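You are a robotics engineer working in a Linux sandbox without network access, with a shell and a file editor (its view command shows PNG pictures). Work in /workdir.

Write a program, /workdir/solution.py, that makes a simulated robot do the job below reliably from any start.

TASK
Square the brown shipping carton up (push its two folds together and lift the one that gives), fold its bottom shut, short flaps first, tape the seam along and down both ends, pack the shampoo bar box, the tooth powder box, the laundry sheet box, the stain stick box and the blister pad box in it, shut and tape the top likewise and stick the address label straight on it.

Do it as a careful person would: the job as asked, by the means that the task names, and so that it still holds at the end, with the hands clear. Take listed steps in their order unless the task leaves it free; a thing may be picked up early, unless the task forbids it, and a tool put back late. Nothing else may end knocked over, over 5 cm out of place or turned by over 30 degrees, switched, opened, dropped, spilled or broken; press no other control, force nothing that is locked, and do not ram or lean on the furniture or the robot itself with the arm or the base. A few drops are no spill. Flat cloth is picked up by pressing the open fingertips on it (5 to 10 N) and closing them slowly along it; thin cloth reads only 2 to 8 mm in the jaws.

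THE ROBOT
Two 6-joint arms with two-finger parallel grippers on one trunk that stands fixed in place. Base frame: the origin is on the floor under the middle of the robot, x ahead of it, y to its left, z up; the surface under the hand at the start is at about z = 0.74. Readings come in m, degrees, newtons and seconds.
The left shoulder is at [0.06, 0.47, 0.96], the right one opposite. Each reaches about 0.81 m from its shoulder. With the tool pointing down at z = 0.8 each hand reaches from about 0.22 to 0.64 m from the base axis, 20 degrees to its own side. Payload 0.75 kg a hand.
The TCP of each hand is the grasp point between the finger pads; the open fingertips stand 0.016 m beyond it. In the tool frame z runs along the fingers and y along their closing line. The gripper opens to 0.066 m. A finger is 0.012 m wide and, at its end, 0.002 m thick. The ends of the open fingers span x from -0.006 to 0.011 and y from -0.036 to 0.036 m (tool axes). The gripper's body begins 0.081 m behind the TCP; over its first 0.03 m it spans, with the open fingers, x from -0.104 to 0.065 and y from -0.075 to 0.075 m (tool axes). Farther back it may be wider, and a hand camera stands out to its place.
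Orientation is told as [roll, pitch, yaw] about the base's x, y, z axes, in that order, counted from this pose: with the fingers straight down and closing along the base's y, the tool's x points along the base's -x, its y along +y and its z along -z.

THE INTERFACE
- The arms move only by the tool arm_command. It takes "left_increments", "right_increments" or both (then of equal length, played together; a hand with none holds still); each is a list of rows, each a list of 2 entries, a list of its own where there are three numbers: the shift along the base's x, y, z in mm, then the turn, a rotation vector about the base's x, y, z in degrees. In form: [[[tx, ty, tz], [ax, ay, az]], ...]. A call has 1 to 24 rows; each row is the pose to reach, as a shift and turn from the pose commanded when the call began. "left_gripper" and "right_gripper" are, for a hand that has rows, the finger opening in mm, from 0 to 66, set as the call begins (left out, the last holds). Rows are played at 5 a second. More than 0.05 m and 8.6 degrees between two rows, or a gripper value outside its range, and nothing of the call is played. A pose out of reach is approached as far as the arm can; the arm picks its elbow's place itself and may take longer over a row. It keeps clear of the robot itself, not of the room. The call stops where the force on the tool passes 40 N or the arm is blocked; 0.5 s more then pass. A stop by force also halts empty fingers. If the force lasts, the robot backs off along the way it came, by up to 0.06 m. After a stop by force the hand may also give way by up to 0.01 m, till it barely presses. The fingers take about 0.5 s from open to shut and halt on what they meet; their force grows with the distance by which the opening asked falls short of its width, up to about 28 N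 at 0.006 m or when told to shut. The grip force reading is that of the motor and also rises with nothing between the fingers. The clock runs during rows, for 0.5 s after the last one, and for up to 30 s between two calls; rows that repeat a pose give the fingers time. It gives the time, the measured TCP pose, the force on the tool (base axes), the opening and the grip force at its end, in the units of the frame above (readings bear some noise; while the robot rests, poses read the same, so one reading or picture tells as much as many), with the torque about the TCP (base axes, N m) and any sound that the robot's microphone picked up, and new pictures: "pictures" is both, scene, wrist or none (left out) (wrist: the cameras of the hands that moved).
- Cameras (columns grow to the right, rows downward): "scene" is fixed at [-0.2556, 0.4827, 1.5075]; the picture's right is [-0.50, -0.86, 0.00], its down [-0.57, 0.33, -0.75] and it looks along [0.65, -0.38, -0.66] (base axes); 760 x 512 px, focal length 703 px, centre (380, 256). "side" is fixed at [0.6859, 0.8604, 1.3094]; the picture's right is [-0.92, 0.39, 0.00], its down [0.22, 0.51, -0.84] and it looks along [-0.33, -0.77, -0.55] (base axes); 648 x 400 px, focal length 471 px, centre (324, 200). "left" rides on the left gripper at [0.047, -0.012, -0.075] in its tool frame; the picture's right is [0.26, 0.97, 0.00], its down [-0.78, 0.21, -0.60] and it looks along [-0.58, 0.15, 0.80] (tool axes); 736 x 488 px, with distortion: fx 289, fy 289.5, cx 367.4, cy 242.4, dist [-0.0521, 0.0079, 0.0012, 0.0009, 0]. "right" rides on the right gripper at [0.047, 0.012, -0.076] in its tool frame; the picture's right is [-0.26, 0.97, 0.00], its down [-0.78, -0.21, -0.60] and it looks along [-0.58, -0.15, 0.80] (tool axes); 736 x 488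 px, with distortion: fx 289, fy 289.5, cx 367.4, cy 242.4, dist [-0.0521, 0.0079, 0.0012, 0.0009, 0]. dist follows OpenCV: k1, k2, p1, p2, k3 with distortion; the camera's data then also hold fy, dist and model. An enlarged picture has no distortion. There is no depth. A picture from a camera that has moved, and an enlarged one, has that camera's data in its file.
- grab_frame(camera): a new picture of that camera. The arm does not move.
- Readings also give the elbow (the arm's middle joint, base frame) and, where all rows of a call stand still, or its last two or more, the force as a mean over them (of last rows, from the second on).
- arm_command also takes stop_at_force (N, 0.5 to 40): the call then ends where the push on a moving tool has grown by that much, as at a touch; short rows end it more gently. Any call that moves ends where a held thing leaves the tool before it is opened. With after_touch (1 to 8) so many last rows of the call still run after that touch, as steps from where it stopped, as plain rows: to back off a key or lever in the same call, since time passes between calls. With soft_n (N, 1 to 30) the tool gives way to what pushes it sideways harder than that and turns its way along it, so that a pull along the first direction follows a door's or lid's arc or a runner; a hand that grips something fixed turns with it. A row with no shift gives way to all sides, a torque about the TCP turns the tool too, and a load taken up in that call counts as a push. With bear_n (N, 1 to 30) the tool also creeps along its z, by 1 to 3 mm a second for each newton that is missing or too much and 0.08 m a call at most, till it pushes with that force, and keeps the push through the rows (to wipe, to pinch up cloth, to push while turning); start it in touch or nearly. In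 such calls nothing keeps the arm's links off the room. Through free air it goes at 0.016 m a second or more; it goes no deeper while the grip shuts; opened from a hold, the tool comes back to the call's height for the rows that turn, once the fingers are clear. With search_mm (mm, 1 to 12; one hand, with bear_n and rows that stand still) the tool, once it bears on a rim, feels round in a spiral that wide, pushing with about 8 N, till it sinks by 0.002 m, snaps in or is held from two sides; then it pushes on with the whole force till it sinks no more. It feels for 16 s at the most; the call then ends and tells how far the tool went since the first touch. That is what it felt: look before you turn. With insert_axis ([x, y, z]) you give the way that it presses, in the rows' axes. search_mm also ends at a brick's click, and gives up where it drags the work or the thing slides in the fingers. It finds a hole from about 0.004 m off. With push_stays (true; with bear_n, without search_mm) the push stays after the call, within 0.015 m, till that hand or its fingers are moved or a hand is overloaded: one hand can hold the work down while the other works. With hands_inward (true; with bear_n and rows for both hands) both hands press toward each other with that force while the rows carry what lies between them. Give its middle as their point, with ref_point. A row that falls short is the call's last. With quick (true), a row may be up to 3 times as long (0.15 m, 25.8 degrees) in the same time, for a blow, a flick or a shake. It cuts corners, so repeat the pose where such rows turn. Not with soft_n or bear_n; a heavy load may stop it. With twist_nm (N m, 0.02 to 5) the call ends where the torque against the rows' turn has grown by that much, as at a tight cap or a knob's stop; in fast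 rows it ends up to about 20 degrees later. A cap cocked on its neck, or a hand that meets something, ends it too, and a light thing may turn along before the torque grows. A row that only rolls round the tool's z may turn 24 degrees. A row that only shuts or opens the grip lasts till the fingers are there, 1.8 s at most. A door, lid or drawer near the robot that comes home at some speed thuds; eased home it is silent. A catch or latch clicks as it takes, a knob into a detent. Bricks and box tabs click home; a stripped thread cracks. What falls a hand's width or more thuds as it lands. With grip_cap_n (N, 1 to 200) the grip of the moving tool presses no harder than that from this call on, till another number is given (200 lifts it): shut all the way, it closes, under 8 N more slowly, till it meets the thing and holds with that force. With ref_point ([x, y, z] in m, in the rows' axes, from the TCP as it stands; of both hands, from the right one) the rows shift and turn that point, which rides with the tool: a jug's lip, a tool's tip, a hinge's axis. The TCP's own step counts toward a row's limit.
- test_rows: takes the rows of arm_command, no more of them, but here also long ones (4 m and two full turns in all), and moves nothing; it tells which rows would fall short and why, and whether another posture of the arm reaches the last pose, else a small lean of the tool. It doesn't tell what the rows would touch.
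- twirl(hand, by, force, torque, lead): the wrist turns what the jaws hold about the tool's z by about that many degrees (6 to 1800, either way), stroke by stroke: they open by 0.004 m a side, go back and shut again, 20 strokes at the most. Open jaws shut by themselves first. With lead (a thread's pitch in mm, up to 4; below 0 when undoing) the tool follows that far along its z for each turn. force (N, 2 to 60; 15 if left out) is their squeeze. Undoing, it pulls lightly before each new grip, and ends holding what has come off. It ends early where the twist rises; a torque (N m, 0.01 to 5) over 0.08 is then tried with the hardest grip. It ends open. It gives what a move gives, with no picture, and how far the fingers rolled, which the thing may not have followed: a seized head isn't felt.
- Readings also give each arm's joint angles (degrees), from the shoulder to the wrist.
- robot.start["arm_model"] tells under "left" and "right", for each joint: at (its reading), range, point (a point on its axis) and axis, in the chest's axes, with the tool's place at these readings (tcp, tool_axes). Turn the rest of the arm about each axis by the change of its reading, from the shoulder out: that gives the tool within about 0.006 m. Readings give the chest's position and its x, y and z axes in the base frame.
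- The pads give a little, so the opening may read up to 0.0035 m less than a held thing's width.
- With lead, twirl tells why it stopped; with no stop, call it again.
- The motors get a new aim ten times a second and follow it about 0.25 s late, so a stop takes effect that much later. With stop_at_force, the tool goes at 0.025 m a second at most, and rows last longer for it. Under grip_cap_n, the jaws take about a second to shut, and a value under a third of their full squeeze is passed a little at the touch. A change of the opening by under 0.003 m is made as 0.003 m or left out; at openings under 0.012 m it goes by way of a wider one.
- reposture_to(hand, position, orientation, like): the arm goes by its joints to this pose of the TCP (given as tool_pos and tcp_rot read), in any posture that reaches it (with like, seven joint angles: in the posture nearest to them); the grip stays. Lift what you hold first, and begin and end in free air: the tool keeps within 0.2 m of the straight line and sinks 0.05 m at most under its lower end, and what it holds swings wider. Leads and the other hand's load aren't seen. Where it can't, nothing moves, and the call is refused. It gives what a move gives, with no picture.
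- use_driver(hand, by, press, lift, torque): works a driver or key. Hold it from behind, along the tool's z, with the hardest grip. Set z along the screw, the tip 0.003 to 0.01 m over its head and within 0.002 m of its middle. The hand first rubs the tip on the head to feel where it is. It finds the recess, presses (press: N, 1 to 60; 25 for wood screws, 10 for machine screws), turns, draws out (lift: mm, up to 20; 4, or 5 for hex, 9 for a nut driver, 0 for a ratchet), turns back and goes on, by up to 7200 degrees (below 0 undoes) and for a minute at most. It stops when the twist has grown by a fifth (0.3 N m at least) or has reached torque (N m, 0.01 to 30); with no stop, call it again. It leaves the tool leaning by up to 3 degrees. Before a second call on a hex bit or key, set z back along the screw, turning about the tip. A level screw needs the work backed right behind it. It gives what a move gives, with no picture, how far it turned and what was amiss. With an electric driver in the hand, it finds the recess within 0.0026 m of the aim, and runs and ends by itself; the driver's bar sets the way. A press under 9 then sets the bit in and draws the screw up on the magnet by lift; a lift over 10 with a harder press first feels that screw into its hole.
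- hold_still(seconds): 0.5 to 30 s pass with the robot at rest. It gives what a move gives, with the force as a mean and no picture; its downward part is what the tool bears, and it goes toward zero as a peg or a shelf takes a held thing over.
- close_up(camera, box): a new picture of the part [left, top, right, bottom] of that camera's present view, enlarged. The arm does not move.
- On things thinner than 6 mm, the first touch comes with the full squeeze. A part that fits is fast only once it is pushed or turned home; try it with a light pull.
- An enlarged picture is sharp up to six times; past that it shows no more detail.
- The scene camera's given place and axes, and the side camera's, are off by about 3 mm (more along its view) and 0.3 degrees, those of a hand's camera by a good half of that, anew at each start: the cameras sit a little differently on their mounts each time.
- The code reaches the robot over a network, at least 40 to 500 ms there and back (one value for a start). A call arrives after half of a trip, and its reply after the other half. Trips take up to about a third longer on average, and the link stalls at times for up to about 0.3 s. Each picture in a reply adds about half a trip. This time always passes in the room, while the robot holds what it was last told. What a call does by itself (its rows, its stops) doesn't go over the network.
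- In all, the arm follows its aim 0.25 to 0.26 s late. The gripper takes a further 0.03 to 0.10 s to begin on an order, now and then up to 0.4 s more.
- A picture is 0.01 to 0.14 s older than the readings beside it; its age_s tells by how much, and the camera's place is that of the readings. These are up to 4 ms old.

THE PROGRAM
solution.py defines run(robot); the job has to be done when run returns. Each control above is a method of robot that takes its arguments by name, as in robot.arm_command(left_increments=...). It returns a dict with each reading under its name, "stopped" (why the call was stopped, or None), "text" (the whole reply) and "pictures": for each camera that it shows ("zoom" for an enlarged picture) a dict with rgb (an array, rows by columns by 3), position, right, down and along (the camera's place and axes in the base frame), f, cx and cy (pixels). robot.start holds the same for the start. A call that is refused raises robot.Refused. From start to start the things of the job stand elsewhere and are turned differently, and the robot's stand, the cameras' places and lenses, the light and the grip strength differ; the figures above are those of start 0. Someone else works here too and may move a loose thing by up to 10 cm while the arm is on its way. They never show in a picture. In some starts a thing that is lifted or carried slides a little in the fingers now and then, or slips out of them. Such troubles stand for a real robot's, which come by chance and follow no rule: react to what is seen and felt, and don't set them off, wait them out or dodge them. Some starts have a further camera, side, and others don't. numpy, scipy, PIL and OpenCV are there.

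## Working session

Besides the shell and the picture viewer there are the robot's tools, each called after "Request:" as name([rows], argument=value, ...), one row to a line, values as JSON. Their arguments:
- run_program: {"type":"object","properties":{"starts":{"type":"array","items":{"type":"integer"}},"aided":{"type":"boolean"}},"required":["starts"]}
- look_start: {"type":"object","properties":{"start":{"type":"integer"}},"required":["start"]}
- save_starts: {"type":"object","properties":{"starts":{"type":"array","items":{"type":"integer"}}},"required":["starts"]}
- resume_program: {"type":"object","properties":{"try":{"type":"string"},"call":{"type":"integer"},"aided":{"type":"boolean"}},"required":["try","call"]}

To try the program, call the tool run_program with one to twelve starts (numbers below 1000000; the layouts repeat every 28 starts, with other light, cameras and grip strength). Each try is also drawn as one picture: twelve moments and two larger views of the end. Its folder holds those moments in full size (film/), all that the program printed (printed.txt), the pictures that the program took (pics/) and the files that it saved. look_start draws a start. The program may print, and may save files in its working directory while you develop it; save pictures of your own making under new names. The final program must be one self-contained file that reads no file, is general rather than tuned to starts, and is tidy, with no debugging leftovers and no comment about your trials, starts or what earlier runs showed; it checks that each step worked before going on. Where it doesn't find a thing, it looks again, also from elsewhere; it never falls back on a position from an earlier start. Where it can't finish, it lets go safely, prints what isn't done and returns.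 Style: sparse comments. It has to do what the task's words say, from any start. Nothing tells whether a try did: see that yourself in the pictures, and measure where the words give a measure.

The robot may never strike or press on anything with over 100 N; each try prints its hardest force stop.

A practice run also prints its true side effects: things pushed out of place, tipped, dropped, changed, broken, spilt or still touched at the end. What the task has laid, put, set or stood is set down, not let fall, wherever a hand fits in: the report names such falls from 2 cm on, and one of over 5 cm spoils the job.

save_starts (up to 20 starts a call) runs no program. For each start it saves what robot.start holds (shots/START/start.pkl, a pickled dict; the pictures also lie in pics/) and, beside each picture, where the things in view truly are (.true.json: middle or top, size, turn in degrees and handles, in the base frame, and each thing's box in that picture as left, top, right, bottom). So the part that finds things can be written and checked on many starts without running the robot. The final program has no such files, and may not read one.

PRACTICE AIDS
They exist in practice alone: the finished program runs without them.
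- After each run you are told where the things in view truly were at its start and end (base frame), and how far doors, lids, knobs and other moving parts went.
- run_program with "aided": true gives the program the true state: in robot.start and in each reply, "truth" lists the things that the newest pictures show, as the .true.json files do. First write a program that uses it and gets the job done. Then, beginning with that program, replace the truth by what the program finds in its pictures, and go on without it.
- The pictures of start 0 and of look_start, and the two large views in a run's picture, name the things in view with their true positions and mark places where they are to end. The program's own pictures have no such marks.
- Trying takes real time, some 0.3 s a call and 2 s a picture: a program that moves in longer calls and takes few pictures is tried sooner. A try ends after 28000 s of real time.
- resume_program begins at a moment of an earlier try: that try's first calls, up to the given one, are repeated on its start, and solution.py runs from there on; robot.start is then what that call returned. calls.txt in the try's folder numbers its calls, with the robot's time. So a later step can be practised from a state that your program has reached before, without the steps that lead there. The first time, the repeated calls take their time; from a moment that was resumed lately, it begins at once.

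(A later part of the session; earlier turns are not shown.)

```bash
cd /workdir; cat src/a_base.py src/b_arm.py src/c_cam.py
```

```text
"""Erects a flat carton, tapes its bottom, packs five boxes, tapes its top and labels it."""
from functools import cached_property, partial

import cv2
import numpy as np
from scipy.spatial import cKDTree
from scipy.spatial.transform import Rotation

X, Y, Z = np.eye(3)
TOOL0 = np.diag([-1.0, 1.0, -1.0])
HANDS = ("left", "right")
TABLE = 0.74


def vec(*a):
    return np.array(a, float)


def unit(v):
    v = np.asarray(v, float)
    return v / (np.linalg.norm(v) + 1e-12)


def norm(v):
    return float(np.linalg.norm(v))


def grid(*axes):
    return np.stack(np.meshgrid(*axes, indexing="ij"), -1).reshape(-1, len(axes))


def sincos(degrees):
    return np.sin(np.radians(degrees)), np.cos(np.radians(degrees))


def rot(axis, degrees):
    return from_rotvec(unit(axis) * degrees)


def rotvec(R):
    return Rotation.from_matrix(R).as_rotvec(degrees=True)


def from_rotvec(v):
    return cv2.Rodrigues(np.radians(np.array(v, float)))[0]


def wrap(a, period=360.0):
    return (a + period / 2) % period - period / 2


def heading(v):
    return float(np.degrees(np.arctan2(v[1], v[0])))


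def toward(azimuth, dip=0.0):
    a, d = np.radians([azimuth, dip])
    return vec(np.cos(a) * np.cos(d), np.sin(a) * np.cos(d), -np.sin(d))


class Pose:
    def __init__(self, p, R=None):
        self.p = np.array(p, float)
        self.R = np.eye(3) if R is None else np.array(R, float)

    @property
    def yaw(self):
        return heading(self.R[:, 0])

    def __matmul__(self, o):
        if isinstance(o, Pose):
            return Pose(self.p + self.R @ o.p, self.R @ o.R)
        return np.asarray(o, float) @ self.R.T + self.p

    def inv(self):
        return Pose(-self.R.T @ self.p, self.R.T)

    def moved(self, d):
        return Pose(self.p + d, self.R)

    def turned(self, axis, degrees, about=None):
        R = rot(axis, degrees)
        c = self.p if about is None else np.asarray(about, float)
        return Pose(c + R @ (self.p - c), R @ self.R)

    def blend(self, o, s):
        return Pose(self.p + s * (o.p - self.p), from_rotvec(s * rotvec(o.R @ self.R.T)) @ self.R)

    def gap(self, o):
        return norm(o.p - self.p), norm(rotvec(o.R @ self.R.T))


def level(x, y, z, yaw):
    return Pose((x, y, z), rot(Z, yaw))


def aim(fingers, closing):
    """Tool axes with z along `fingers` and y as near to `closing` as can be."""
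    z = unit(fingers)
    y = unit(np.asarray(closing, float) - z * np.dot(closing, z))
    return np.column_stack([np.cross(y, z), y, z])


def from_rpy(rpy):
    return Rotation.from_euler("xyz", rpy, degrees=True).as_matrix() @ TOOL0


def to_rpy(R):
    return Rotation.from_matrix(R @ TOOL0).as_euler("xyz", degrees=True)


class Block:
    """A cuboid."""

    CORNERS = grid(*[(-0.5, 0.5)] * 3)

    def __init__(self, pose, size):
        self.pose, self.size = pose if isinstance(pose, Pose) else Pose(pose), np.array(size, float)

    def at(self, frame):
        return Block(frame @ self.pose, self.size)

    def distance(self, points):
        d = np.abs((points - self.pose.p) @ self.pose.R) - self.size / 2
        return np.linalg.norm(np.maximum(d, 0), axis=-1) + np.minimum(d.max(-1), 0)

    def corners(self):
        return self.pose @ (self.CORNERS * self.size)
class Chain:
    """One arm's kinematics, taken from the robot's own description."""

    def __init__(self, model, chest):
        keep = [0, 1, 3, 4, 5, 6]
        self.at = np.array(model["at"])[keep]
        self.range = np.array(model["range"])[keep]
        self.point = np.array(model["point"])[keep] + chest
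        self.axis = np.array([unit(a) for a in np.array(model["axis"])[keep]])
        self.tool = Pose(np.array(model["tcp"]) + chest, Rotation.from_matrix(np.array(model["tool_axes"]).T).as_matrix())
        self.shoulder, elbow, wrist = self.point[1], self.point[2], self.point[4]
        self.upper, self.fore, self.hand = norm(elbow - self.shoulder), norm(wrist - elbow), norm(self.tool.p - wrist)
        self.side = self.axis[0][2]
        self.crank = np.degrees(np.arccos((elbow - self.shoulder)[2] / self.upper))
        self.crank *= np.sign(np.dot(elbow - self.shoulder, toward(self.side * self.at[0])))
        self.crank -= self.at[1]

    def solve(self, pose, near=None):
        """Joint angles for a tool pose and their margin to the limits (degrees; below 0: out of reach)."""
        w = pose.p - self.hand * pose.R[:, 2] - self.shoulder
        azimuth, d = heading(w), norm(w)
        c = (d * d - self.upper ** 2 - self.fore ** 2) / (2 * self.upper * self.fore)
        bend = np.degrees(np.arccos(np.clip(c, -1, 1)))
        lean = np.degrees(np.arctan2(np.hypot(w[0], w[1]), w[2]))
        lean -= np.degrees(np.arctan2(self.fore * np.sin(np.radians(bend)), self.upper + self.fore * np.cos(np.radians(bend))))
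        local = (rot(Z, azimuth) @ rot(Y, lean + bend)).T @ pose.R
        b = np.degrees(np.arccos(np.clip(local[2, 2], -1, 1)))
        a = heading(local[:, 2])
        if near is not None and b < 1.5:
            a, b = self.side * near[3], b * np.cos(np.radians(a - self.side * near[3]))
        best = None
        for roll, pitch in ((a, b), (wrap(a + 180), -b)):
            spin = heading(((rot(Z, roll) @ rot(Y, pitch)).T @ local)[:, 0])
            q = vec(self.side * azimuth, lean - self.crank, bend + self.crank, self.side * roll, pitch, self.side * spin)
            if near is not None:
                q[[3, 5]] = near[[3, 5]] + wrap(q[[3, 5]] - near[[3, 5]])
            cost = -pitch if near is None else np.abs(q - near)[3:].sum()
            if best is None or cost < best[0]:
                best = cost, q
        q = best[1]
        margin = min((q - self.range[:, 0]).min(), (self.range[:, 1] - q).min(), (self.upper + self.fore - d) * 400)
        return q, margin

    def links(self, q):
        """A point and the axis of each joint, and the tool pose."""
        p, R, points, axes = vec(0, 0, 0), np.eye(3), [], []
        for k in range(6):
            points.append(p + R @ self.point[k])
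            axes.append(R @ self.axis[k])
            R = R @ rot(self.axis[k], q[k] - self.at[k])
            p = points[k] - R @ self.point[k]
        return np.array(points), np.array(axes), Pose(p, R) @ self.tool

    def forward(self, q):
        return self.links(q)[2]

    def jacobian(self, q):
        points, axes, tool = self.links(q)
        return np.vstack([np.cross(axes, tool.p - points).T, axes.T])

    def torques(self, q, loads=()):
        """Joint torques of the arm's own weight and of loads (force, place in the tool frame)."""
        points, axes, tool = self.links(q)
        forces = [(1, -7.8 * Z, (points[1] + points[2]) / 2), (2, -8.8 * Z, (points[2] + points[4]) / 2), (5, -7.8 * Z, tool @ vec(0, 0, -0.1))]
        forces += [(5, f, tool @ p) for f, p in loads]
        return sum((np.cross(p - points, f) * axes).sum(1) * (np.arange(6) <= last) for last, f, p in forces)


BODY = np.vstack([grid((-0.018, 0.018), np.linspace(-0.076, 0.076, 5), (-0.075, -0.1)), grid([-0.104], (-0.022, 0.022), [-0.095]),
                  grid([-0.113], (-0.022, 0.022), [-0.118]), grid([-0.075], (-0.022, 0.022), (-0.09, -0.138)),
                  grid([0.064], (-0.022, 0.022), (-0.072, -0.095)), grid((-0.035, 0.035), (-0.035, 0.035), (-0.15, -0.21))])
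PLATFORM = Block((-0.2, 0, 0.44), (0.76, 1.6, 0.8))


def fingers(jaws):
    shape = ((0.006, 0.002, 0.016), (0.011, 0.012, -0.01), (0.02, 0.022, -0.035))
    return np.array([(0.002 + sx * x, sy * (jaws / 2 + y), z) for sy in (-1, 1) for sx in (-1, 1) for x, y, z in shape])


def hand(azimuth, dip, roll=0.0):
    """Tool axes for fingers pointing that way. Roll 0: jaws level, the hand's high side up; 180: down."""
    z = toward(azimuth, dip)
    return rot(z, roll) @ aim(z, toward(azimuth + 90))


def tip_at(p, R, x=0.0025, y=0.0):
    return Pose(p - R @ vec(x, y, 0.016), R)


class Arm:
    """Turns true tool poses into commands that make up for sag, joint friction and encoder offsets."""

    FRICTION = vec(0.15, 0.22, 0.33, 0.22, 0.18, 0.14)
    LOADED_FRICTION = vec(0, 0.08, 0.02, 0, 0, 0)
    SAG = vec(0.85, 0.15, 0.14, 0.62, 0.35, 1.0)
    FLEX = vec(0, 0.03, 0.1, 0.5, 0.1, 0)

    def __init__(self, name, start):
        self.name = name
        self.chain = Chain(start["arm_model"][name], np.array(start["chest position"], float))
        self.offset, self.drift, self.bias, self.way = np.zeros((4, 6))
        self.cargo, self.load, self.held, self.push, self.point = None, [], [], vec(0, 0, 0), vec(0, 0, 0.016)
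        self.read(start)
        self.resume()

    def read(self, reply):
        self.told = Pose(reply[self.name + "_tool_pos"], from_rpy(reply[self.name + "_tcp_rot"]))
        self.q = self.chain.solve(self.told, np.delete(reply[self.name + "_joint angles"], 2))[0]
        self.width, self.force = reply[self.name + "_gripper_width"], np.array(reply[self.name + "_ft_force"], float)

    def strain(self, q):
        return self.chain.torques(q, self.load + [(-self.push, self.point)])

    def true_joints(self, q):
        return q + self.offset + self.FLEX * self.strain(q)

    @property
    def pose(self):
        return self.chain.forward(self.true_joints(self.q))

    def let_be(self):
        """Take the place where the tool stands as its goal."""
        self.goal, self.aim = self.pose, self.q.copy()

    def resume(self):
        """Start anew from the command that holds the arm where it is."""
        self.let_be()
        self.sent = self.chain.forward(self.q - self.SAG * self.strain(self.q) - self.drift)

    def command(self, pose):
        q = self.chain.solve(pose, self.aim + self.offset)[0] - self.offset
        weight = self.strain(q)
        q -= self.FLEX * weight
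        step = q - self.aim
        self.way = np.clip(self.way + step / 0.04, -1, 1)
        self.bias *= np.exp(-np.abs(step).max() / 40)
        self.goal, self.aim = pose, q
        band = self.FRICTION + self.LOADED_FRICTION * np.abs(weight)
        return self.chain.forward(q - self.SAG * weight + band * self.way - self.drift - self.bias)

    def learn(self):
        """Put what the free arm is off by down to the model."""
        off = np.clip(self.q - self.aim, -1, 1)
        self.drift, self.bias = np.clip(self.drift + 0.35 * off, -1, 1), np.clip(self.bias + 0.65 * off, -1, 1)
        self.aim = self.q.copy()

    def ease(self, poses):
        """The least margin of these poses to the joints' limits and to a straight wrist (degrees)."""
        return min(min(margin, q[4] - 6) for q, margin in map(self.chain.solve, poses))

    def drawn_in(self, pose):
        """The pose, brought toward the shoulder as far as it takes to reach it."""
        way = unit((self.chain.shoulder - pose.p) * (1, 1, 0))
        return next((p for p in (pose.moved(d * way) for d in np.arange(0, 0.2, 0.01)) if self.chain.solve(p)[1] > 4), pose)

    def in_sight(self):
        """The corners of each finger and of what they hold, as the hand's camera has them before it."""
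        shape = ((0.009, 0.006, 0.019), (0.014, 0.016, -0.01), (0.03, 0.029, -0.048))
        finger = np.array([(0.002 + sx * x, self.width / 2 + dy, z) for sx in (-1, 1) for x, y, z in shape for dy in (-0.003, y)])
        return [finger, finger * (1, -1, 1), *[Block(b.pose, b.size + 0.01).corners() for b in self.held]]

    def room(self, pose, jaws, blocks):
        """How far the hand, its load and the forearm stay from the blocks (m), and the joints from their limits (degrees)."""
        q, margin = self.chain.solve(pose)
        if margin < 0:
            return 0, margin
        joints = self.chain.links(q)[0]
        points = np.vstack([np.linspace(joints[4], joints[2], 6), pose @ np.vstack([BODY, fingers(jaws), *[b.corners() for b in self.held]])])
        gaps = np.min([b.distance(points) for b in [*blocks, PLATFORM]], 0)
        return min(gaps[:6].min() - 0.04, gaps[6:].min(), points[6:6 + len(BODY), 2].min() - TABLE), min(margin, q[4] - 6)

    @property
    def tip(self):
        return self.pose @ self.point

    @property
    def lag(self):
        return self.goal.p - self.pose.p
BARE, WHITE, BROWN, ORANGE, RED, YELLOW, GREEN, TEAL, BLUE, PINK, DARK, UNSEEN = range(12)


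def hue_chart():
    """The colour class by log(red / green) and log(blue / green), counted from the bare table's."""
    lines = [((0, 0), (0.015, -0.07)), ((-0.05, 0.12), (-0.1, 0.17)), ((0.15, -0.22), (0.22, -0.56)), ((0.33, -0.7), (0.45, -2.9)),
             ((0.75, -0.1), (1.4, -1.1)), ((0.04, -0.4), (0.12, -2.9)), ((-0.24, -0.07), (-1, -0.85)), ((-0.32, 0.13), (-1.9, 0.1)),
             ((-0.24, 0.3), (-1.2, 0.7)), ((0.2, 0.18), (0.5, 0.3))]
    tree = cKDTree(np.vstack([np.linspace(a, b, 60) for a, b in lines]))
    return (tree.query(grid(np.arange(-200, 200), np.arange(-300, 100)) / 100)[1] // 60).astype(np.uint8).reshape(400, 400)


HUES = hue_chart()


def weigh(*pairs):
    """Per colour class: how much it speaks for a thing or against it."""
    weights = np.zeros(12, np.float32)
    for kinds, weight in pairs:
        weights[np.array(kinds)] = weight
    return weights


class View:
    """A picture without distortion, with its camera."""

    def __init__(self, picture, name):
        self.name, self.rgb = name, np.asarray(picture["rgb"])
        self.told = Pose(picture["position"], Rotation.from_matrix(np.column_stack([picture[k] for k in ("right", "down", "along")])).as_matrix())
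        self.f, self.c = vec(picture["f"], picture.get("fy", picture["f"])), vec(picture["cx"], picture["cy"])
        self.size = vec(self.rgb.shape[1], self.rgb.shape[0])
        self.pose, self.slack, self.table, self.hidden = self.told, 5, vec(204, 188, 157), []
        if np.any(picture.get("dist")):
            K = np.array([[self.f[0], 0, self.c[0]], [0, self.f[1], self.c[1]], [0, 0, 1]])
            self.rgb = cv2.undistort(self.rgb, K, np.array(picture["dist"], float))

    def depth(self, points):
        return (points - self.pose.p) @ self.pose.R[:, 2]

    def steepness(self, points):
        d = self.pose.p - points
        return np.maximum(d[..., 2], 0) / np.linalg.norm(d, axis=-1)

    def project(self, points, pose=None):
        pose = pose or self.pose
        p = (np.asarray(points, float) - pose.p) @ pose.R
        return np.clip(p[..., :2] / np.maximum(p[..., 2:], 1e-4), -9, 9) * self.f + self.c

    def sample(self, image, pixels, outside=0, how=cv2.INTER_LINEAR):
        px = np.asarray(pixels, np.float32)
        flat = px.reshape(-1, px.shape[-2], 2)
        got = cv2.remap(image, flat[..., 0], flat[..., 1], how, borderMode=cv2.BORDER_CONSTANT, borderValue=outside)
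        return got.reshape(px.shape[:-1] + image.shape[2:])

    def kinds_at(self, points):
        return self.sample(self.kinds, self.project(points), UNSEEN, cv2.INTER_NEAREST)

    @cached_property
    def logs(self):
        return np.log(cv2.GaussianBlur(self.rgb.astype(np.float32), (0, 0), 0.6) + 4)

    @cached_property
    def kinds(self):
        f = self.logs - np.log(self.table + 4).astype(np.float32)
        a, b = (np.clip(100 * (f[..., k] - f[..., 1]) + zero + 0.5, 0, 399).astype(int) for k, zero in ((0, 200), (2, 300)))
        kinds = HUES[a, b]
        dimmest = vec(-0.85, -0.7, -1.2, -1.2, -1.2, -1.1, -1.3, -1.1, -0.85, -1.1)
        kinds = np.where(f.max(2) < dimmest[kinds], np.uint8(DARK), kinds)
        for points in self.hidden:
            cv2.fillConvexPoly(kinds, cv2.convexHull(self.project(points).astype(np.int32)), UNSEEN)
        return kinds


def table_colour(views):
    """The commonest pale colour on the table's plane."""
    spots = grid(np.arange(0.3, 0.66, 0.01), np.arange(-0.6, 0.6, 0.01), [TABLE])
    f = np.vstack([v.sample(v.logs, v.project(spots)) for v in views])
    hue = f[:, [0, 2]] - f[:, 1:2]
    pale = (f[:, 1] > 4.5) & (np.abs(hue - (0.07, -0.19)) < (0.11, 0.12)).all(1)
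    if pale.sum() < 30:
        return views[0].table
    f, hue = f[pale], hue[pale]
    crowd = cKDTree(hue).query_ball_point(hue[::7], 0.02, return_length=True)
    return np.exp(np.median(f[np.abs(hue - hue[::7][crowd.argmax()]).max(1) < 0.03], 0)) - 4
```

```bash
cd /workdir; cat src/d_robot.py src/e_fit.py src/f_things.py src/f_things2.py
```

```text
class Trouble(Exception):
    """A step did not work."""


def each(value):
    return dict.fromkeys(HANDS, value)


class Machine:
    """Moves both arms."""

    def __init__(self, robot):
        self.robot = robot
        self.arms = {name: Arm(name, robot.start) for name in HANDS}
        self.left, self.right = self.arms.values()
        self.stopped, self.rips = None, 0

    def obstacles(self):
        return []

    def touch_with(self, left, right=None):
        self.left.point, self.right.point = vec(*left), vec(*(right or left))

    def move(self, left=None, right=None, speed=0.15, turn=37.0, grip=None, push=None, rest=0, may_stop=False, **options):
        """Take the hands along their poses, leg by leg in step (m/s, degrees/s). By hand: grip in mm, push in N at the end."""
        grip = dict(grip or {})
        push = {name: (self.arms[name].push, np.zeros(3) + force) for name, force in (push or {}).items()}
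        paths = {name: [] for name in [*grip, *push]}
        paths.update({name: [p] if isinstance(p, Pose) else list(p) for name, p in zip(HANDS, (left, right)) if p is not None})
        legs = max(1, *map(len, paths.values()))
        for name, path in paths.items():
            path.insert(0, self.arms[name].goal)
            path += [path[-1]] * (legs + 1 - len(path))
        gaps = np.array([[path[k].gap(path[k + 1]) for k in range(legs)] for path in paths.values()])
        marks = np.r_[0, np.cumsum((gaps / (0.2 * vec(speed, turn))).max((0, 2)) + 1e-6)]
        marks *= max([1] + [norm(b - a) / 3 / marks[-1] for a, b in push.values()])
        tail = min(0.25 * marks[-1], 0.3) if marks[-1] > 0.5 else 0
        times = np.linspace(0, marks[-1] - tail, int(np.ceil(marks[-1] - tail - 1e-3)) + 1)[1:].tolist()
        times += [marks[-1]] * (rest + (tail > 0 or not times))
        arms = [self.arms[name] for name in paths]
        rows = [[arm.sent for arm in arms]]
        for time in times:
            s = np.interp(time, marks, np.arange(legs + 1))
            k = min(int(s), legs - 1)
            for name, (old, new) in push.items():
                self.arms[name].push = old + (new - old) * time / marks[-1]
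            last, row = rows[-1], [arm.command(paths[arm.name][k].blend(paths[arm.name][k + 1], s - k)) for arm in arms]
            parts = int(max((a.gap(b) / vec(0.048, 8.4)).max() for a, b in zip(last, row))) + 1
            rows += [[a.blend(b, (n + 1) / parts) for a, b in zip(last, row)] for n in range(parts)]
        for first in range(1, len(rows), 24):
            call = dict(options)
            for arm, poses in zip(arms, zip(*rows[first:first + 24])):
                call[arm.name + "_increments"] = [[(1000 * (p.p - arm.sent.p)).tolist(), rotvec(p.R @ arm.sent.R.T).tolist()] for p in poses]
                arm.sent = poses[-1]
                if arm.name in grip:
                    call[arm.name + "_gripper"] = float(grip.pop(arm.name))
            reply = self.robot.arm_command(**call)
            self.stopped = reply.get("stopped") or ("out of reach" if "out of reach" in reply["text"] else None)
            self.rips += "rip" in str(reply.get("heard"))
            for arm in self.arms.values():
                arm.read(reply)
                if self.stopped:
                    arm.push = vec(0, 0, 0)
                    arm.resume()
            if self.stopped and may_stop:
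                return False
            if self.stopped:
                raise Trouble(f"the arms were stopped: {self.stopped}")
        return True

    def both(self, pairs, **options):
        """Move both hands at the card. It may slip off a finger on the way."""
        for _ in range(2):
            if self.move(*zip(*pairs), may_stop=True, **options):
                return
            if "left the tool" not in self.stopped:
                raise Trouble(f"the arms were stopped: {self.stopped}")
            pairs = pairs[-1:]
        self.move(*zip(*pairs), **options)

    def settle(self, *arms, within=0.0008, tries=1):
        """Bring free hands exactly to their goals."""
        for _ in range(tries):
            off = [arm for arm in arms if norm(arm.lag) > within]
            for arm in off:
                arm.learn()
            if off:
                self.move(**{arm.name: arm.goal for arm in off})

    def feel(self, *arms, first=0.006, reach=0.02, step=0.003):
        """Step the hands down until each is held up."""
        free = {arm: (arm.goal, arm.tip[2]) for arm in arms}
        for far in np.arange(first, reach + step / 2, step):
            self.move(**{arm.name: pose.moved(-far * Z) for arm, (pose, _) in free.items()}, speed=0.025)
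            free = {arm: start for arm, start in free.items() if far - (start[1] - arm.tip[2]) < 0.0025}
            if not free:
                return True
        return False

    def route(self, arm, goal):
        """The way by the joints to a pose or to joint angles, arched over what is in the way."""
        here = arm.chain.solve(arm.goal, arm.aim + arm.offset)[0]
        there = arm.chain.solve(goal)[0] if isinstance(goal, Pose) else goal
        steps, blocks, arches = np.linspace(0, 1, 25), self.obstacles(), []
        path = [arm.chain.forward(here + s * (there - here)) for s in steps]
        path = [p.moved(max(0, min(path[0].p[2], path[-1].p[2]) - p.p[2]) * Z) for p in path]
        need = min(0.025, *(arm.room(p, arm.width, blocks)[0] - 0.002 for p in (path[0], path[-1])))
        for height in np.arange(0, 0.2, 0.04):
            arch = [p.moved(height * min(1, 5 * s, 5 - 5 * s) * Z) for p, s in zip(path, steps)]
            arches.append((min(arm.room(p, arm.width, blocks)[0] for p in arch[1:-1]) - 0.02 * height, arch))
            if arches[-1][0] + 0.02 * height >= need:
                break
        return max(arches, key=lambda a: a[0])[1][1:]

    def swing(self, left=None, right=None, **options):
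        paths = {name: self.route(self.arms[name], goal) for name, goal in zip(HANDS, (left, right)) if goal is not None}
        return self.move(**paths, **{"speed": 0.2, **options})
def refine(residuals, x, spread, scale, rounds=2, worth=1):
    """Robust Gauss-Newton fit of x, held near 0 by its spread."""
    x = np.array(x, float)
    for _ in range(rounds):
        r = residuals(x)
        J = np.column_stack([(residuals(x + 0.01 * d) - r) / 0.01 for d in np.eye(len(x))])
        step = np.zeros(len(x))
        for _ in range(5):
            w = worth / (1 + ((r + J @ step) / scale) ** 2) / scale ** 2
            H = J.T @ (J * w[:, None]) + np.diag(spread ** -2.0)
            step = -np.linalg.solve(H, J.T @ (w * r) + x / spread ** 2)
        x += step
    return x, np.sqrt(np.diag(np.linalg.inv(H)))


class Outline:
    """Points on the edges of some blocks, and where pictures show the rim of their silhouette."""

    def __init__(self, blocks, weights, spacing):
        self.weights, rows = weights, []
        for k, block in enumerate(blocks):
            for axis, bit in enumerate((4, 2, 1)):
                n = round(block.size[axis] / spacing)
                rows += [(8 * k + a, 8 * k + a + bit, (i + 0.5) / n) for a in range(8) if not a & bit for i in range(n)]
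        self.a, self.b, self.s = map(np.array, zip(*rows))

    def points(self, blocks):
        corners = np.vstack([b.corners() for b in blocks])
        return corners[self.a] + self.s[:, None] * (corners[self.b] - corners[self.a])

    def rim(self, view, blocks, off):
        """Which points lie on the silhouette's rim, their pixels, outward normals and pixels per mm."""
        corners, points = np.vstack([b.corners() for b in blocks]), self.points(blocks)
        both, part = np.vstack([points, corners]), np.r_[self.a, :len(corners)] // 8
        depth, px = view.depth(both), view.project(both)
        mask = np.zeros(view.rgb.shape[:2], np.uint8)
        for k in range(len(blocks)):
            hull = px[(part == k) & (depth > 0.02)]
            if len(hull) > 2:
                cv2.fillConvexPoly(mask, cv2.convexHull((16 * hull).astype(np.int32)), 1, shift=4)
        px, depth = px[:len(points)], depth[:len(points)]
        t = view.project(points + 0.01 * (corners[self.b] - corners[self.a])) - px
        n = t[:, ::-1] * (1, -1) / (np.linalg.norm(t, axis=1, keepdims=True) + 1e-9)
        side = np.subtract(*(view.sample(mask, px + d * n, 9, cv2.INTER_NEAREST).astype(int) for d in (-1.7, 1.7)))
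        k = np.nonzero((np.abs(side) == 1) & (depth > 0.04))[0]
        zoom = view.f[0] / depth[k] / 1000
        n = n[k] * side[k, None]
        return k, px[k] + zoom[:, None] * off[:2] + n * off[2], n, zoom

    def across(self, view, px, n, steps):
        return self.weights[view.sample(view.kinds, px[:, None] + steps[..., None] * n[:, None], UNSEEN, cv2.INTER_NEAREST)]

    def find(self, view, blocks, off, reach):
        """Look across the rim, as far as `reach` mm, for where the thing's colours give way to others."""
        k, px, n, zoom = self.rim(view, blocks, off)
        if not len(k):
            return k, px, n, zoom
        pitch = np.maximum(reach * zoom, 3)[:, None] / 12
        steps = np.arange(-19.5, 20) * pitch
        total = np.cumsum(self.across(view, px, n, steps), 1)
        inner, outer = (total[:, 6:-6] - total[:, :-12]) / 6, (total[:, 12:] - total[:, 6:-6]) / 6
        places = steps[:, 6:-6] + pitch / 2
        best, rows = ((inner - outer) * (1 - 0.4 * (places / pitch / 14) ** 2)).argmax(1), np.arange(len(k))
        good = (inner[rows, best] > 0.45) & (outer[rows, best] < -0.45)
        return k[good], (px + places[rows, best, None] * n)[good], n[good], zoom[good]

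    def agreement(self, views, blocks, offs):
        """The share of the rim in sight that the pictures bear out, and how many points do."""
        good = bad = 0
        for view, off in zip(views, offs):
            k, px, n, zoom = self.rim(view, blocks, off)
            if len(k):
                inner, outer = self.across(view, px, n, np.maximum(4 * zoom, 2.5)[:, None] * (-1, 1)).T
                good, bad = good + np.sum((inner > 0) & (outer < 0)), bad + np.sum((inner < 0) | (outer > 0.9))
        return good / (good + bad + 3), good


class Fit:
    """A shape, given as blocks by its parameters, fitted to its silhouettes. Each picture may be a little off and its colours may bleed."""

    def __init__(self, views, shape, spread, weights, reach=25, spacing=0.012):
        outline, m = Outline(shape(np.zeros(len(spread))), weights, spacing), len(spread)
        spread = np.r_[spread, np.ravel([(v.slack, v.slack, 0.7) for v in views])]
        x = np.zeros(len(spread))
        for far in [reach] + [r for r in (40, 25, 15, 9, 5, 4) if r <= reach]:
            blocks = shape(x[:m])
            seen = [outline.find(v, blocks, off, far) for v, off in zip(views, x[m:].reshape(-1, 3))]
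            points = outline.points(blocks)
            slopes = np.array([(outline.points(shape(x[:m] + 0.1 * d)) - points) / 0.1 for d in np.eye(m)])

            def residuals(y, x=x):
                moved = points + np.tensordot(y[:m] - x[:m], slopes, 1)
                return np.concatenate([(((v.project(moved[k]) - px) * n).sum(1) + off[2]) / zoom + n @ off[:2]
                                       for v, (k, px, n, zoom), off in zip(views, seen, y[m:].reshape(-1, 3))])

            worth = np.concatenate([np.minimum(zoom, 1) * 15 / (len(k) + 30) for k, px, n, zoom in seen])
            x, doubt = refine(residuals, x, spread, max(far / 3, 1.5), 1, worth)
        self.x, self.doubt, self.offs = x[:m], doubt[:m], x[m:].reshape(-1, 3)
        self.share, self.support = outline.agreement(views, shape(self.x), self.offs)


class Plan:
    """The table from above, in cells."""

    CELL = 0.004
    XS, YS = np.arange(0.12, 0.92, CELL), np.arange(-0.8, 0.8, CELL)

    @classmethod
    def spots(cls, z):
        return grid(cls.XS, cls.YS, [z]).reshape(len(cls.XS), -1, 3)

    @classmethod
    def evidence(cls, views, weights, z):
        """What the pictures say of each cell at that height. Steep views count most."""
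        spots = cls.spots(z)
        votes = np.array([weights[v.kinds_at(spots)] for v in views])
        say = np.array([v.steepness(spots) ** 2 for v in views]) * (votes != 0)
        return ((votes * say).sum(0) / (say.sum(0) + 0.15)).astype(np.float32)

    @classmethod
    def search(cls, evidence, blocks, yaws, count=1, setting=None):
        """The likeliest places (x, y, yaw) for the footprint of the blocks, which stands out from its setting."""
        half = int((max(np.linalg.norm(b.corners()[:, :2], axis=1).max() for b in blocks + [setting or blocks[0]]) + 0.012) / cls.CELL) + 1
        span, scores = cls.CELL * np.arange(-half, half + 1), []
        for yaw in yaws:
            cells = grid(span, span, [0]) @ rot(Z, yaw)
            gap = lambda b: b.distance(cells + b.pose.p[2] * Z).reshape(len(span), -1)
            off = np.min([gap(b) for b in blocks], 0)
            inside, around = off <= 0, (off > 0) & (gap(setting) < 0 if setting else off < 0.012)
            kernel = inside / inside.sum() - (1 if setting else 0.5) * around / around.sum()
            scores.append(cv2.filter2D(evidence, -1, kernel.astype(np.float32), borderType=cv2.BORDER_CONSTANT))
        best, turn, places = np.max(scores, 0), np.argmax(scores, 0), []
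        for _ in range(count):
            i, j = np.unravel_index(best.argmax(), best.shape)
            places.append((cls.XS[i], cls.YS[j], yaws[turn[i, j]]))
            best[max(i - 10, 0):i + 11, max(j - 10, 0):j + 11] = -9
        return places

    @classmethod
    def read(cls, chart, points):
        i, j = (np.clip(np.rint((points[..., k] - axis[0]) / cls.CELL).astype(int), 0, len(axis) - 1) for k, axis in enumerate((cls.XS, cls.YS)))
        return chart[i, j]
LONG, SHORT, CARD = 0.24, 0.17, 0.0035
HALF_LONG, HALF_SHORT, FLAP, HALF = 0.051, 0.047, 0.086, 0.1366
TOP = HALF_LONG + CARD
FRONT, RIGHT, BACK, LEFT = range(4)
OPEN, SHUT = (0, 0, 0, 0), (90, 90, 90, 90)
FLAT = Block((0, 0, 0.0062), (LONG + SHORT + 0.002, 2 * HALF - 0.002, 0.0085))
BOXES = {"shampoo bar": (GREEN, (0.07, 0.05, 0.034)), "tooth powder": (TEAL, (0.07, 0.045, 0.036)), "laundry sheet": (BLUE, (0.1, 0.052, 0.03)),
         "stain stick": (YELLOW, (0.095, 0.034, 0.032)), "blister pad": (PINK, (0.08, 0.048, 0.026))}
GUN_LEVEL, LABEL_LEVEL = TABLE + 0.029, TABLE + 0.075
GUN = [Block((-0.0885, -0.016, 0.003), (0.13, 0.02, 0.032)), Block(level(0.1227, -0.026, 0.003, -44.6), (0.075, 0.004, 0.048))]
GUN += [Block(level(0.0356, 0.012, 0.003, a), (0.101, 0.02, 0.046)) for a in np.arange(0, 180, 22.5)]
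GUN_HULL = [Block((-0.0885, -0.016, 0), (0.13, 0.024, 0.044)), Block((0.0356, 0, 0), (0.1, 0.12, 0.058)), Block((0.12, -0.028, 0), (0.07, 0.07, 0.058))]
LABEL = Block((0, 0, 0), (0.114, 0.076, 0.0004))
FEEDER = Block((0.026, 0, -0.038), (0.118, 0.12, 0.075))
CARDBOARD = weigh(([BROWN], 1), ([ORANGE], 0.8), ([BARE, WHITE], -1), ([GREEN, TEAL, BLUE, PINK], -0.7))


def nudged(pose, x):
    return Pose(pose.p + vec(x[0], x[1], 0) / 1000, rot(Z, x[2]) @ pose.R)


def place(views, blocks, weights, guess, reach=25, spacing=0.01):
    """Slide and turn a thing on the table till it fits the pictures."""
    fit = Fit(views, lambda x: [b.at(nudged(guess, x)) for b in blocks], vec(40, 40, 25), weights, reach, spacing)
    fit.pose = nudged(guess, fit.x)
    return fit


def best_of(fits, share=0.5, support=12):
    """The first of the fits that is plainly right, else the best one that will do."""
    best = None
    for fit in fits:
        if fit.share > share and fit.support >= support and fit.doubt[:2].max() < 9 and (not best or fit.share > best.share):
            best = fit
            if fit.share > 0.85:
                break
    return best


def share_of(views, block, colour):
    """How much of the block shows that colour, where it is in sight."""
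    kinds = np.concatenate([v.kinds_at(block.pose @ (grid(*[np.linspace(-0.48, 0.48, 6)] * 3) * block.size)) for v in views])
    return np.sum(kinds == colour) / (np.sum(kinds < DARK) + 10)


def find_flat(views):
    """The flat carton's middle, its x toward the fold that gives. That is the end farther from the slots of the upper face."""
    places = Plan.search(Plan.evidence(views, CARDBOARD, TABLE + 0.01), [FLAT], np.arange(-150, 30, 5))
    fit = best_of(place(views, [FLAT], CARDBOARD, level(x, y, TABLE, yaw), 40, 0.015) for x, y, yaw in places)
    if fit:
        def slots(pose):
            dips = []
            for v in views:
                spots = pose @ grid(-0.035 + np.linspace(-0.012, 0.012, 25), np.r_[-0.12:-0.06:8j, 0.06:0.12:8j], [0.012]).reshape(25, -1, 3)
                light, card = v.sample(v.logs[..., 0], v.project(spots)), (v.kinds_at(spots) == BROWN)[[0, 1, -2, -1]].all(0)
                dips += list((np.median(light, 0) - light.min(0))[card])
            return np.median(dips) if len(dips) > 3 else np.nan

        other = fit.pose.turned(Z, 180)
        return other if slots(other) > 1.5 * slots(fit.pose) + 0.05 else fit.pose


def find_box(views, name, near=None, mask=1):
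    """A box as it lies: a block whose x is the longer side of its footprint."""
    colour, (a, b, c) = BOXES[name]
    weights = weigh(([colour], 1), ([WHITE], 0.7 if colour == BLUE else 0.3), ([BARE], -1), ([BROWN], -0.7))
    if colour == BLUE:
        weights[PINK] = 0.6

    def fitted(size, guess):
        fit = place(views, [Block((0, 0, 0), size)], weights, guess, 15, 0.006)
        fit.block, fit.share = Block(fit.pose, size), fit.share - 0.08 * (size[2] != c)
        fit.share *= share_of(views, fit.block, colour) > 0.08
        return fit

    def tries():
        if near:
            yield fitted(near.size, near.pose)
        own = cv2.GaussianBlur(Plan.evidence(views, weigh((range(DARK), -0.01), ([colour], 1)), TABLE + c), (0, 0), 5)
        evidence = np.where(own * mask > 0.25 * (own * mask).max(), Plan.evidence(views, weights, TABLE + c), np.float32(-1))
        for size in ((a, b, c), (a, c, b), (b, c, a)):
            for x, y, yaw in Plan.search(evidence, [Block((0, 0, 0), size)], np.arange(0, 180, 15), 2 if size[2] == c else 1):
                yield fitted(size, level(x, y, TABLE + size[2] / 2, yaw))

    fit = best_of(tries())
    return fit and fit.block


def find_gun(views, near=None):
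    weights = weigh(([RED, ORANGE], 1), ([PINK], 0.5), ([BARE, WHITE], -1), ([BROWN], -0.7))

    def fitted(guess):
        fit = place(views, GUN, weights, guess)
        fit.share *= share_of(views, GUN[0].at(fit.pose), RED) > 0.5
        return fit

    def tries():
        if near:
            yield fitted(near)
        for x, y, yaw in Plan.search(Plan.evidence(views, weights, GUN_LEVEL + 0.015), GUN, np.arange(-180, 180, 10), 3):
            yield fitted(level(x, y, GUN_LEVEL, yaw))

    fit = best_of(tries(), 0.45, 20)
    return fit and fit.pose


def find_label(views, near=None):
    """The label's middle, its x pointing from the free end into the dark feeder."""
    def fitted(guess):
        steep = [v for v in views if v.steepness(guess.p) > 0.4] or views
        fit = place(steep, [LABEL], weigh(([WHITE], 1), ([DARK], -1), ([BARE], -0.7)), guess, 15, 0.006)
        rim = np.vstack([grid(np.linspace(-0.015, 0.07, 8), (-0.05, 0.05), [0]), grid([0.072], np.linspace(-0.04, 0.04, 8), [0])])
        around = np.concatenate([v.kinds_at(fit.pose @ rim) for v in steep])
        fit.share *= np.sum(around == DARK) > 0.7 * np.sum(around != UNSEEN)
        return fit

    def tries():
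        if near:
            yield fitted(near)
        evidence = Plan.evidence(views, weigh((range(DARK), 0.2), ([WHITE], 1), ([DARK], -1)), LABEL_LEVEL)
        for x, y, yaw in Plan.search(evidence, [LABEL], np.arange(-180, 180, 10), 4, FEEDER):
            yield fitted(level(x, y, LABEL_LEVEL, yaw))

    fit = best_of(tries(), 0.55)
    return fit and fit.pose


def find_edge(views):
    """The table's front edge: a frame on it whose x points onto the table."""
    spots, steps = Plan.spots(TABLE), 0
    for v in views:
        logs, bare = v.sample(v.logs, v.project(spots)), v.kinds_at(spots) == BARE
        step = np.linalg.norm(np.roll(logs, -1, 0) - np.roll(logs, 1, 0), axis=2)
        steps += np.clip(step - 0.06, 0, 0.25) * np.roll(bare, -2, 0) * np.roll(bare, -5, 0) * (np.roll(logs[..., 1], 2, 0) > 3.6)
    line = grid([0], np.arange(-0.55, 0.55, 0.008), [0])
    return max((level(x, 0, TABLE, yaw) for x in np.arange(0.14, 0.4, 0.004) for yaw in range(-12, 13)), key=lambda e: Plan.read(steps, e @ line).sum())
class Carton:
    """The opened carton. Its x runs along the long walls, its z toward the upper flaps. Flap angles count inward."""

    def __init__(self, pose, corner=90.0, upper=OPEN, lower=OPEN):
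        self.pose, self.corner, self.upper, self.lower, self.yaw = pose, corner, vec(*upper), vec(*lower), pose.yaw

    def but(self, **changes):
        return Carton(**{"pose": self.pose, "corner": self.corner, "upper": self.upper, "lower": self.lower, **changes})

    def hinge(self, k, end=1):
        """A flap's crease: x along it, y out of the carton, z along the unfolded flap."""
        sin, cos = sincos(self.corner)
        side = 1 if k in (RIGHT, BACK) else -1
        if k in (FRONT, BACK):
            p, out = side * SHORT / 2 * vec(cos, sin, 0) + end * HALF_LONG * Z, side * Y
        else:
            p, out = side * LONG / 2 * X + end * HALF_SHORT * Z, side * vec(sin, -cos, 0)
        return self.pose @ Pose(p, np.column_stack([end * out[1] * X - end * out[0] * Y, out, end * Z]))

    def flap(self, k, angle):
        return self.hinge(k) @ Pose((0, 0, 0), rot(X, angle))

    def blocks(self):
        plates = []
        for k, (length, half) in enumerate(((LONG, HALF_LONG), (SHORT, HALF_SHORT)) * 2):
            plates.append(Block((0, CARD / 2, -half), (length + CARD, CARD, 2 * half)).at(self.hinge(k)))
            for end, angle in ((1, self.upper[k]), (-1, self.lower[k])):
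                plates.append(Block((0, 0, FLAP / 2), (length - 0.005, CARD, FLAP)).at(self.hinge(k, end) @ Pose((0, CARD / 2, 0), rot(X, angle))))
        return plates

    def hull(self):
        corners = self.pose.inv() @ np.vstack([b.corners() for b in self.blocks()])
        return Block((corners.min(0) + corners.max(0)) / 2, np.ptp(corners, axis=0)).at(self.pose)

    def resting(self):
        return self.but(pose=self.pose.moved((TABLE - min(b.corners()[:, 2].min() for b in self.blocks())) * Z))


def find_carton(views, guess, skew=3.0, flaps=4.0):
    """Fit the carton's place, its corner and its upper flaps, which may be off by about `skew` and `flaps` degrees."""
    def fitted(start):
        make = lambda x: start.but(pose=nudged(start.pose, x), corner=start.corner + x[3], upper=start.upper + x[4:]).resting()
        fit = Fit(views, lambda x: make(x).blocks(), np.r_[30, 30, 15, skew, np.zeros(4) + flaps], CARDBOARD, 25, 0.015)
        fit.carton = make(fit.x)
        return fit

    def tries():
        yield fitted(guess)
        blocks = guess.resting().blocks()
        points = Outline(blocks, CARDBOARD, 0.04).points(blocks) - guess.pose.p
        shifts = grid(*[np.arange(-0.135, 0.14, 0.015)] * 2, [0])
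        turns = np.arange(-50, 51, 10)
        scores = [sum(CARDBOARD[v.kinds_at(shifts[:, None] + guess.pose.p + points @ rot(Z, turn).T)].sum(1) for v in views) for turn in turns]
        k, n = np.unravel_index(np.argmax(scores), np.shape(scores))
        yield fitted(guess.but(pose=guess.pose.moved(shifts[n]).turned(Z, turns[k])))

    fit = best_of(tries(), 0.6, 60)
    return fit and fit.carton
```

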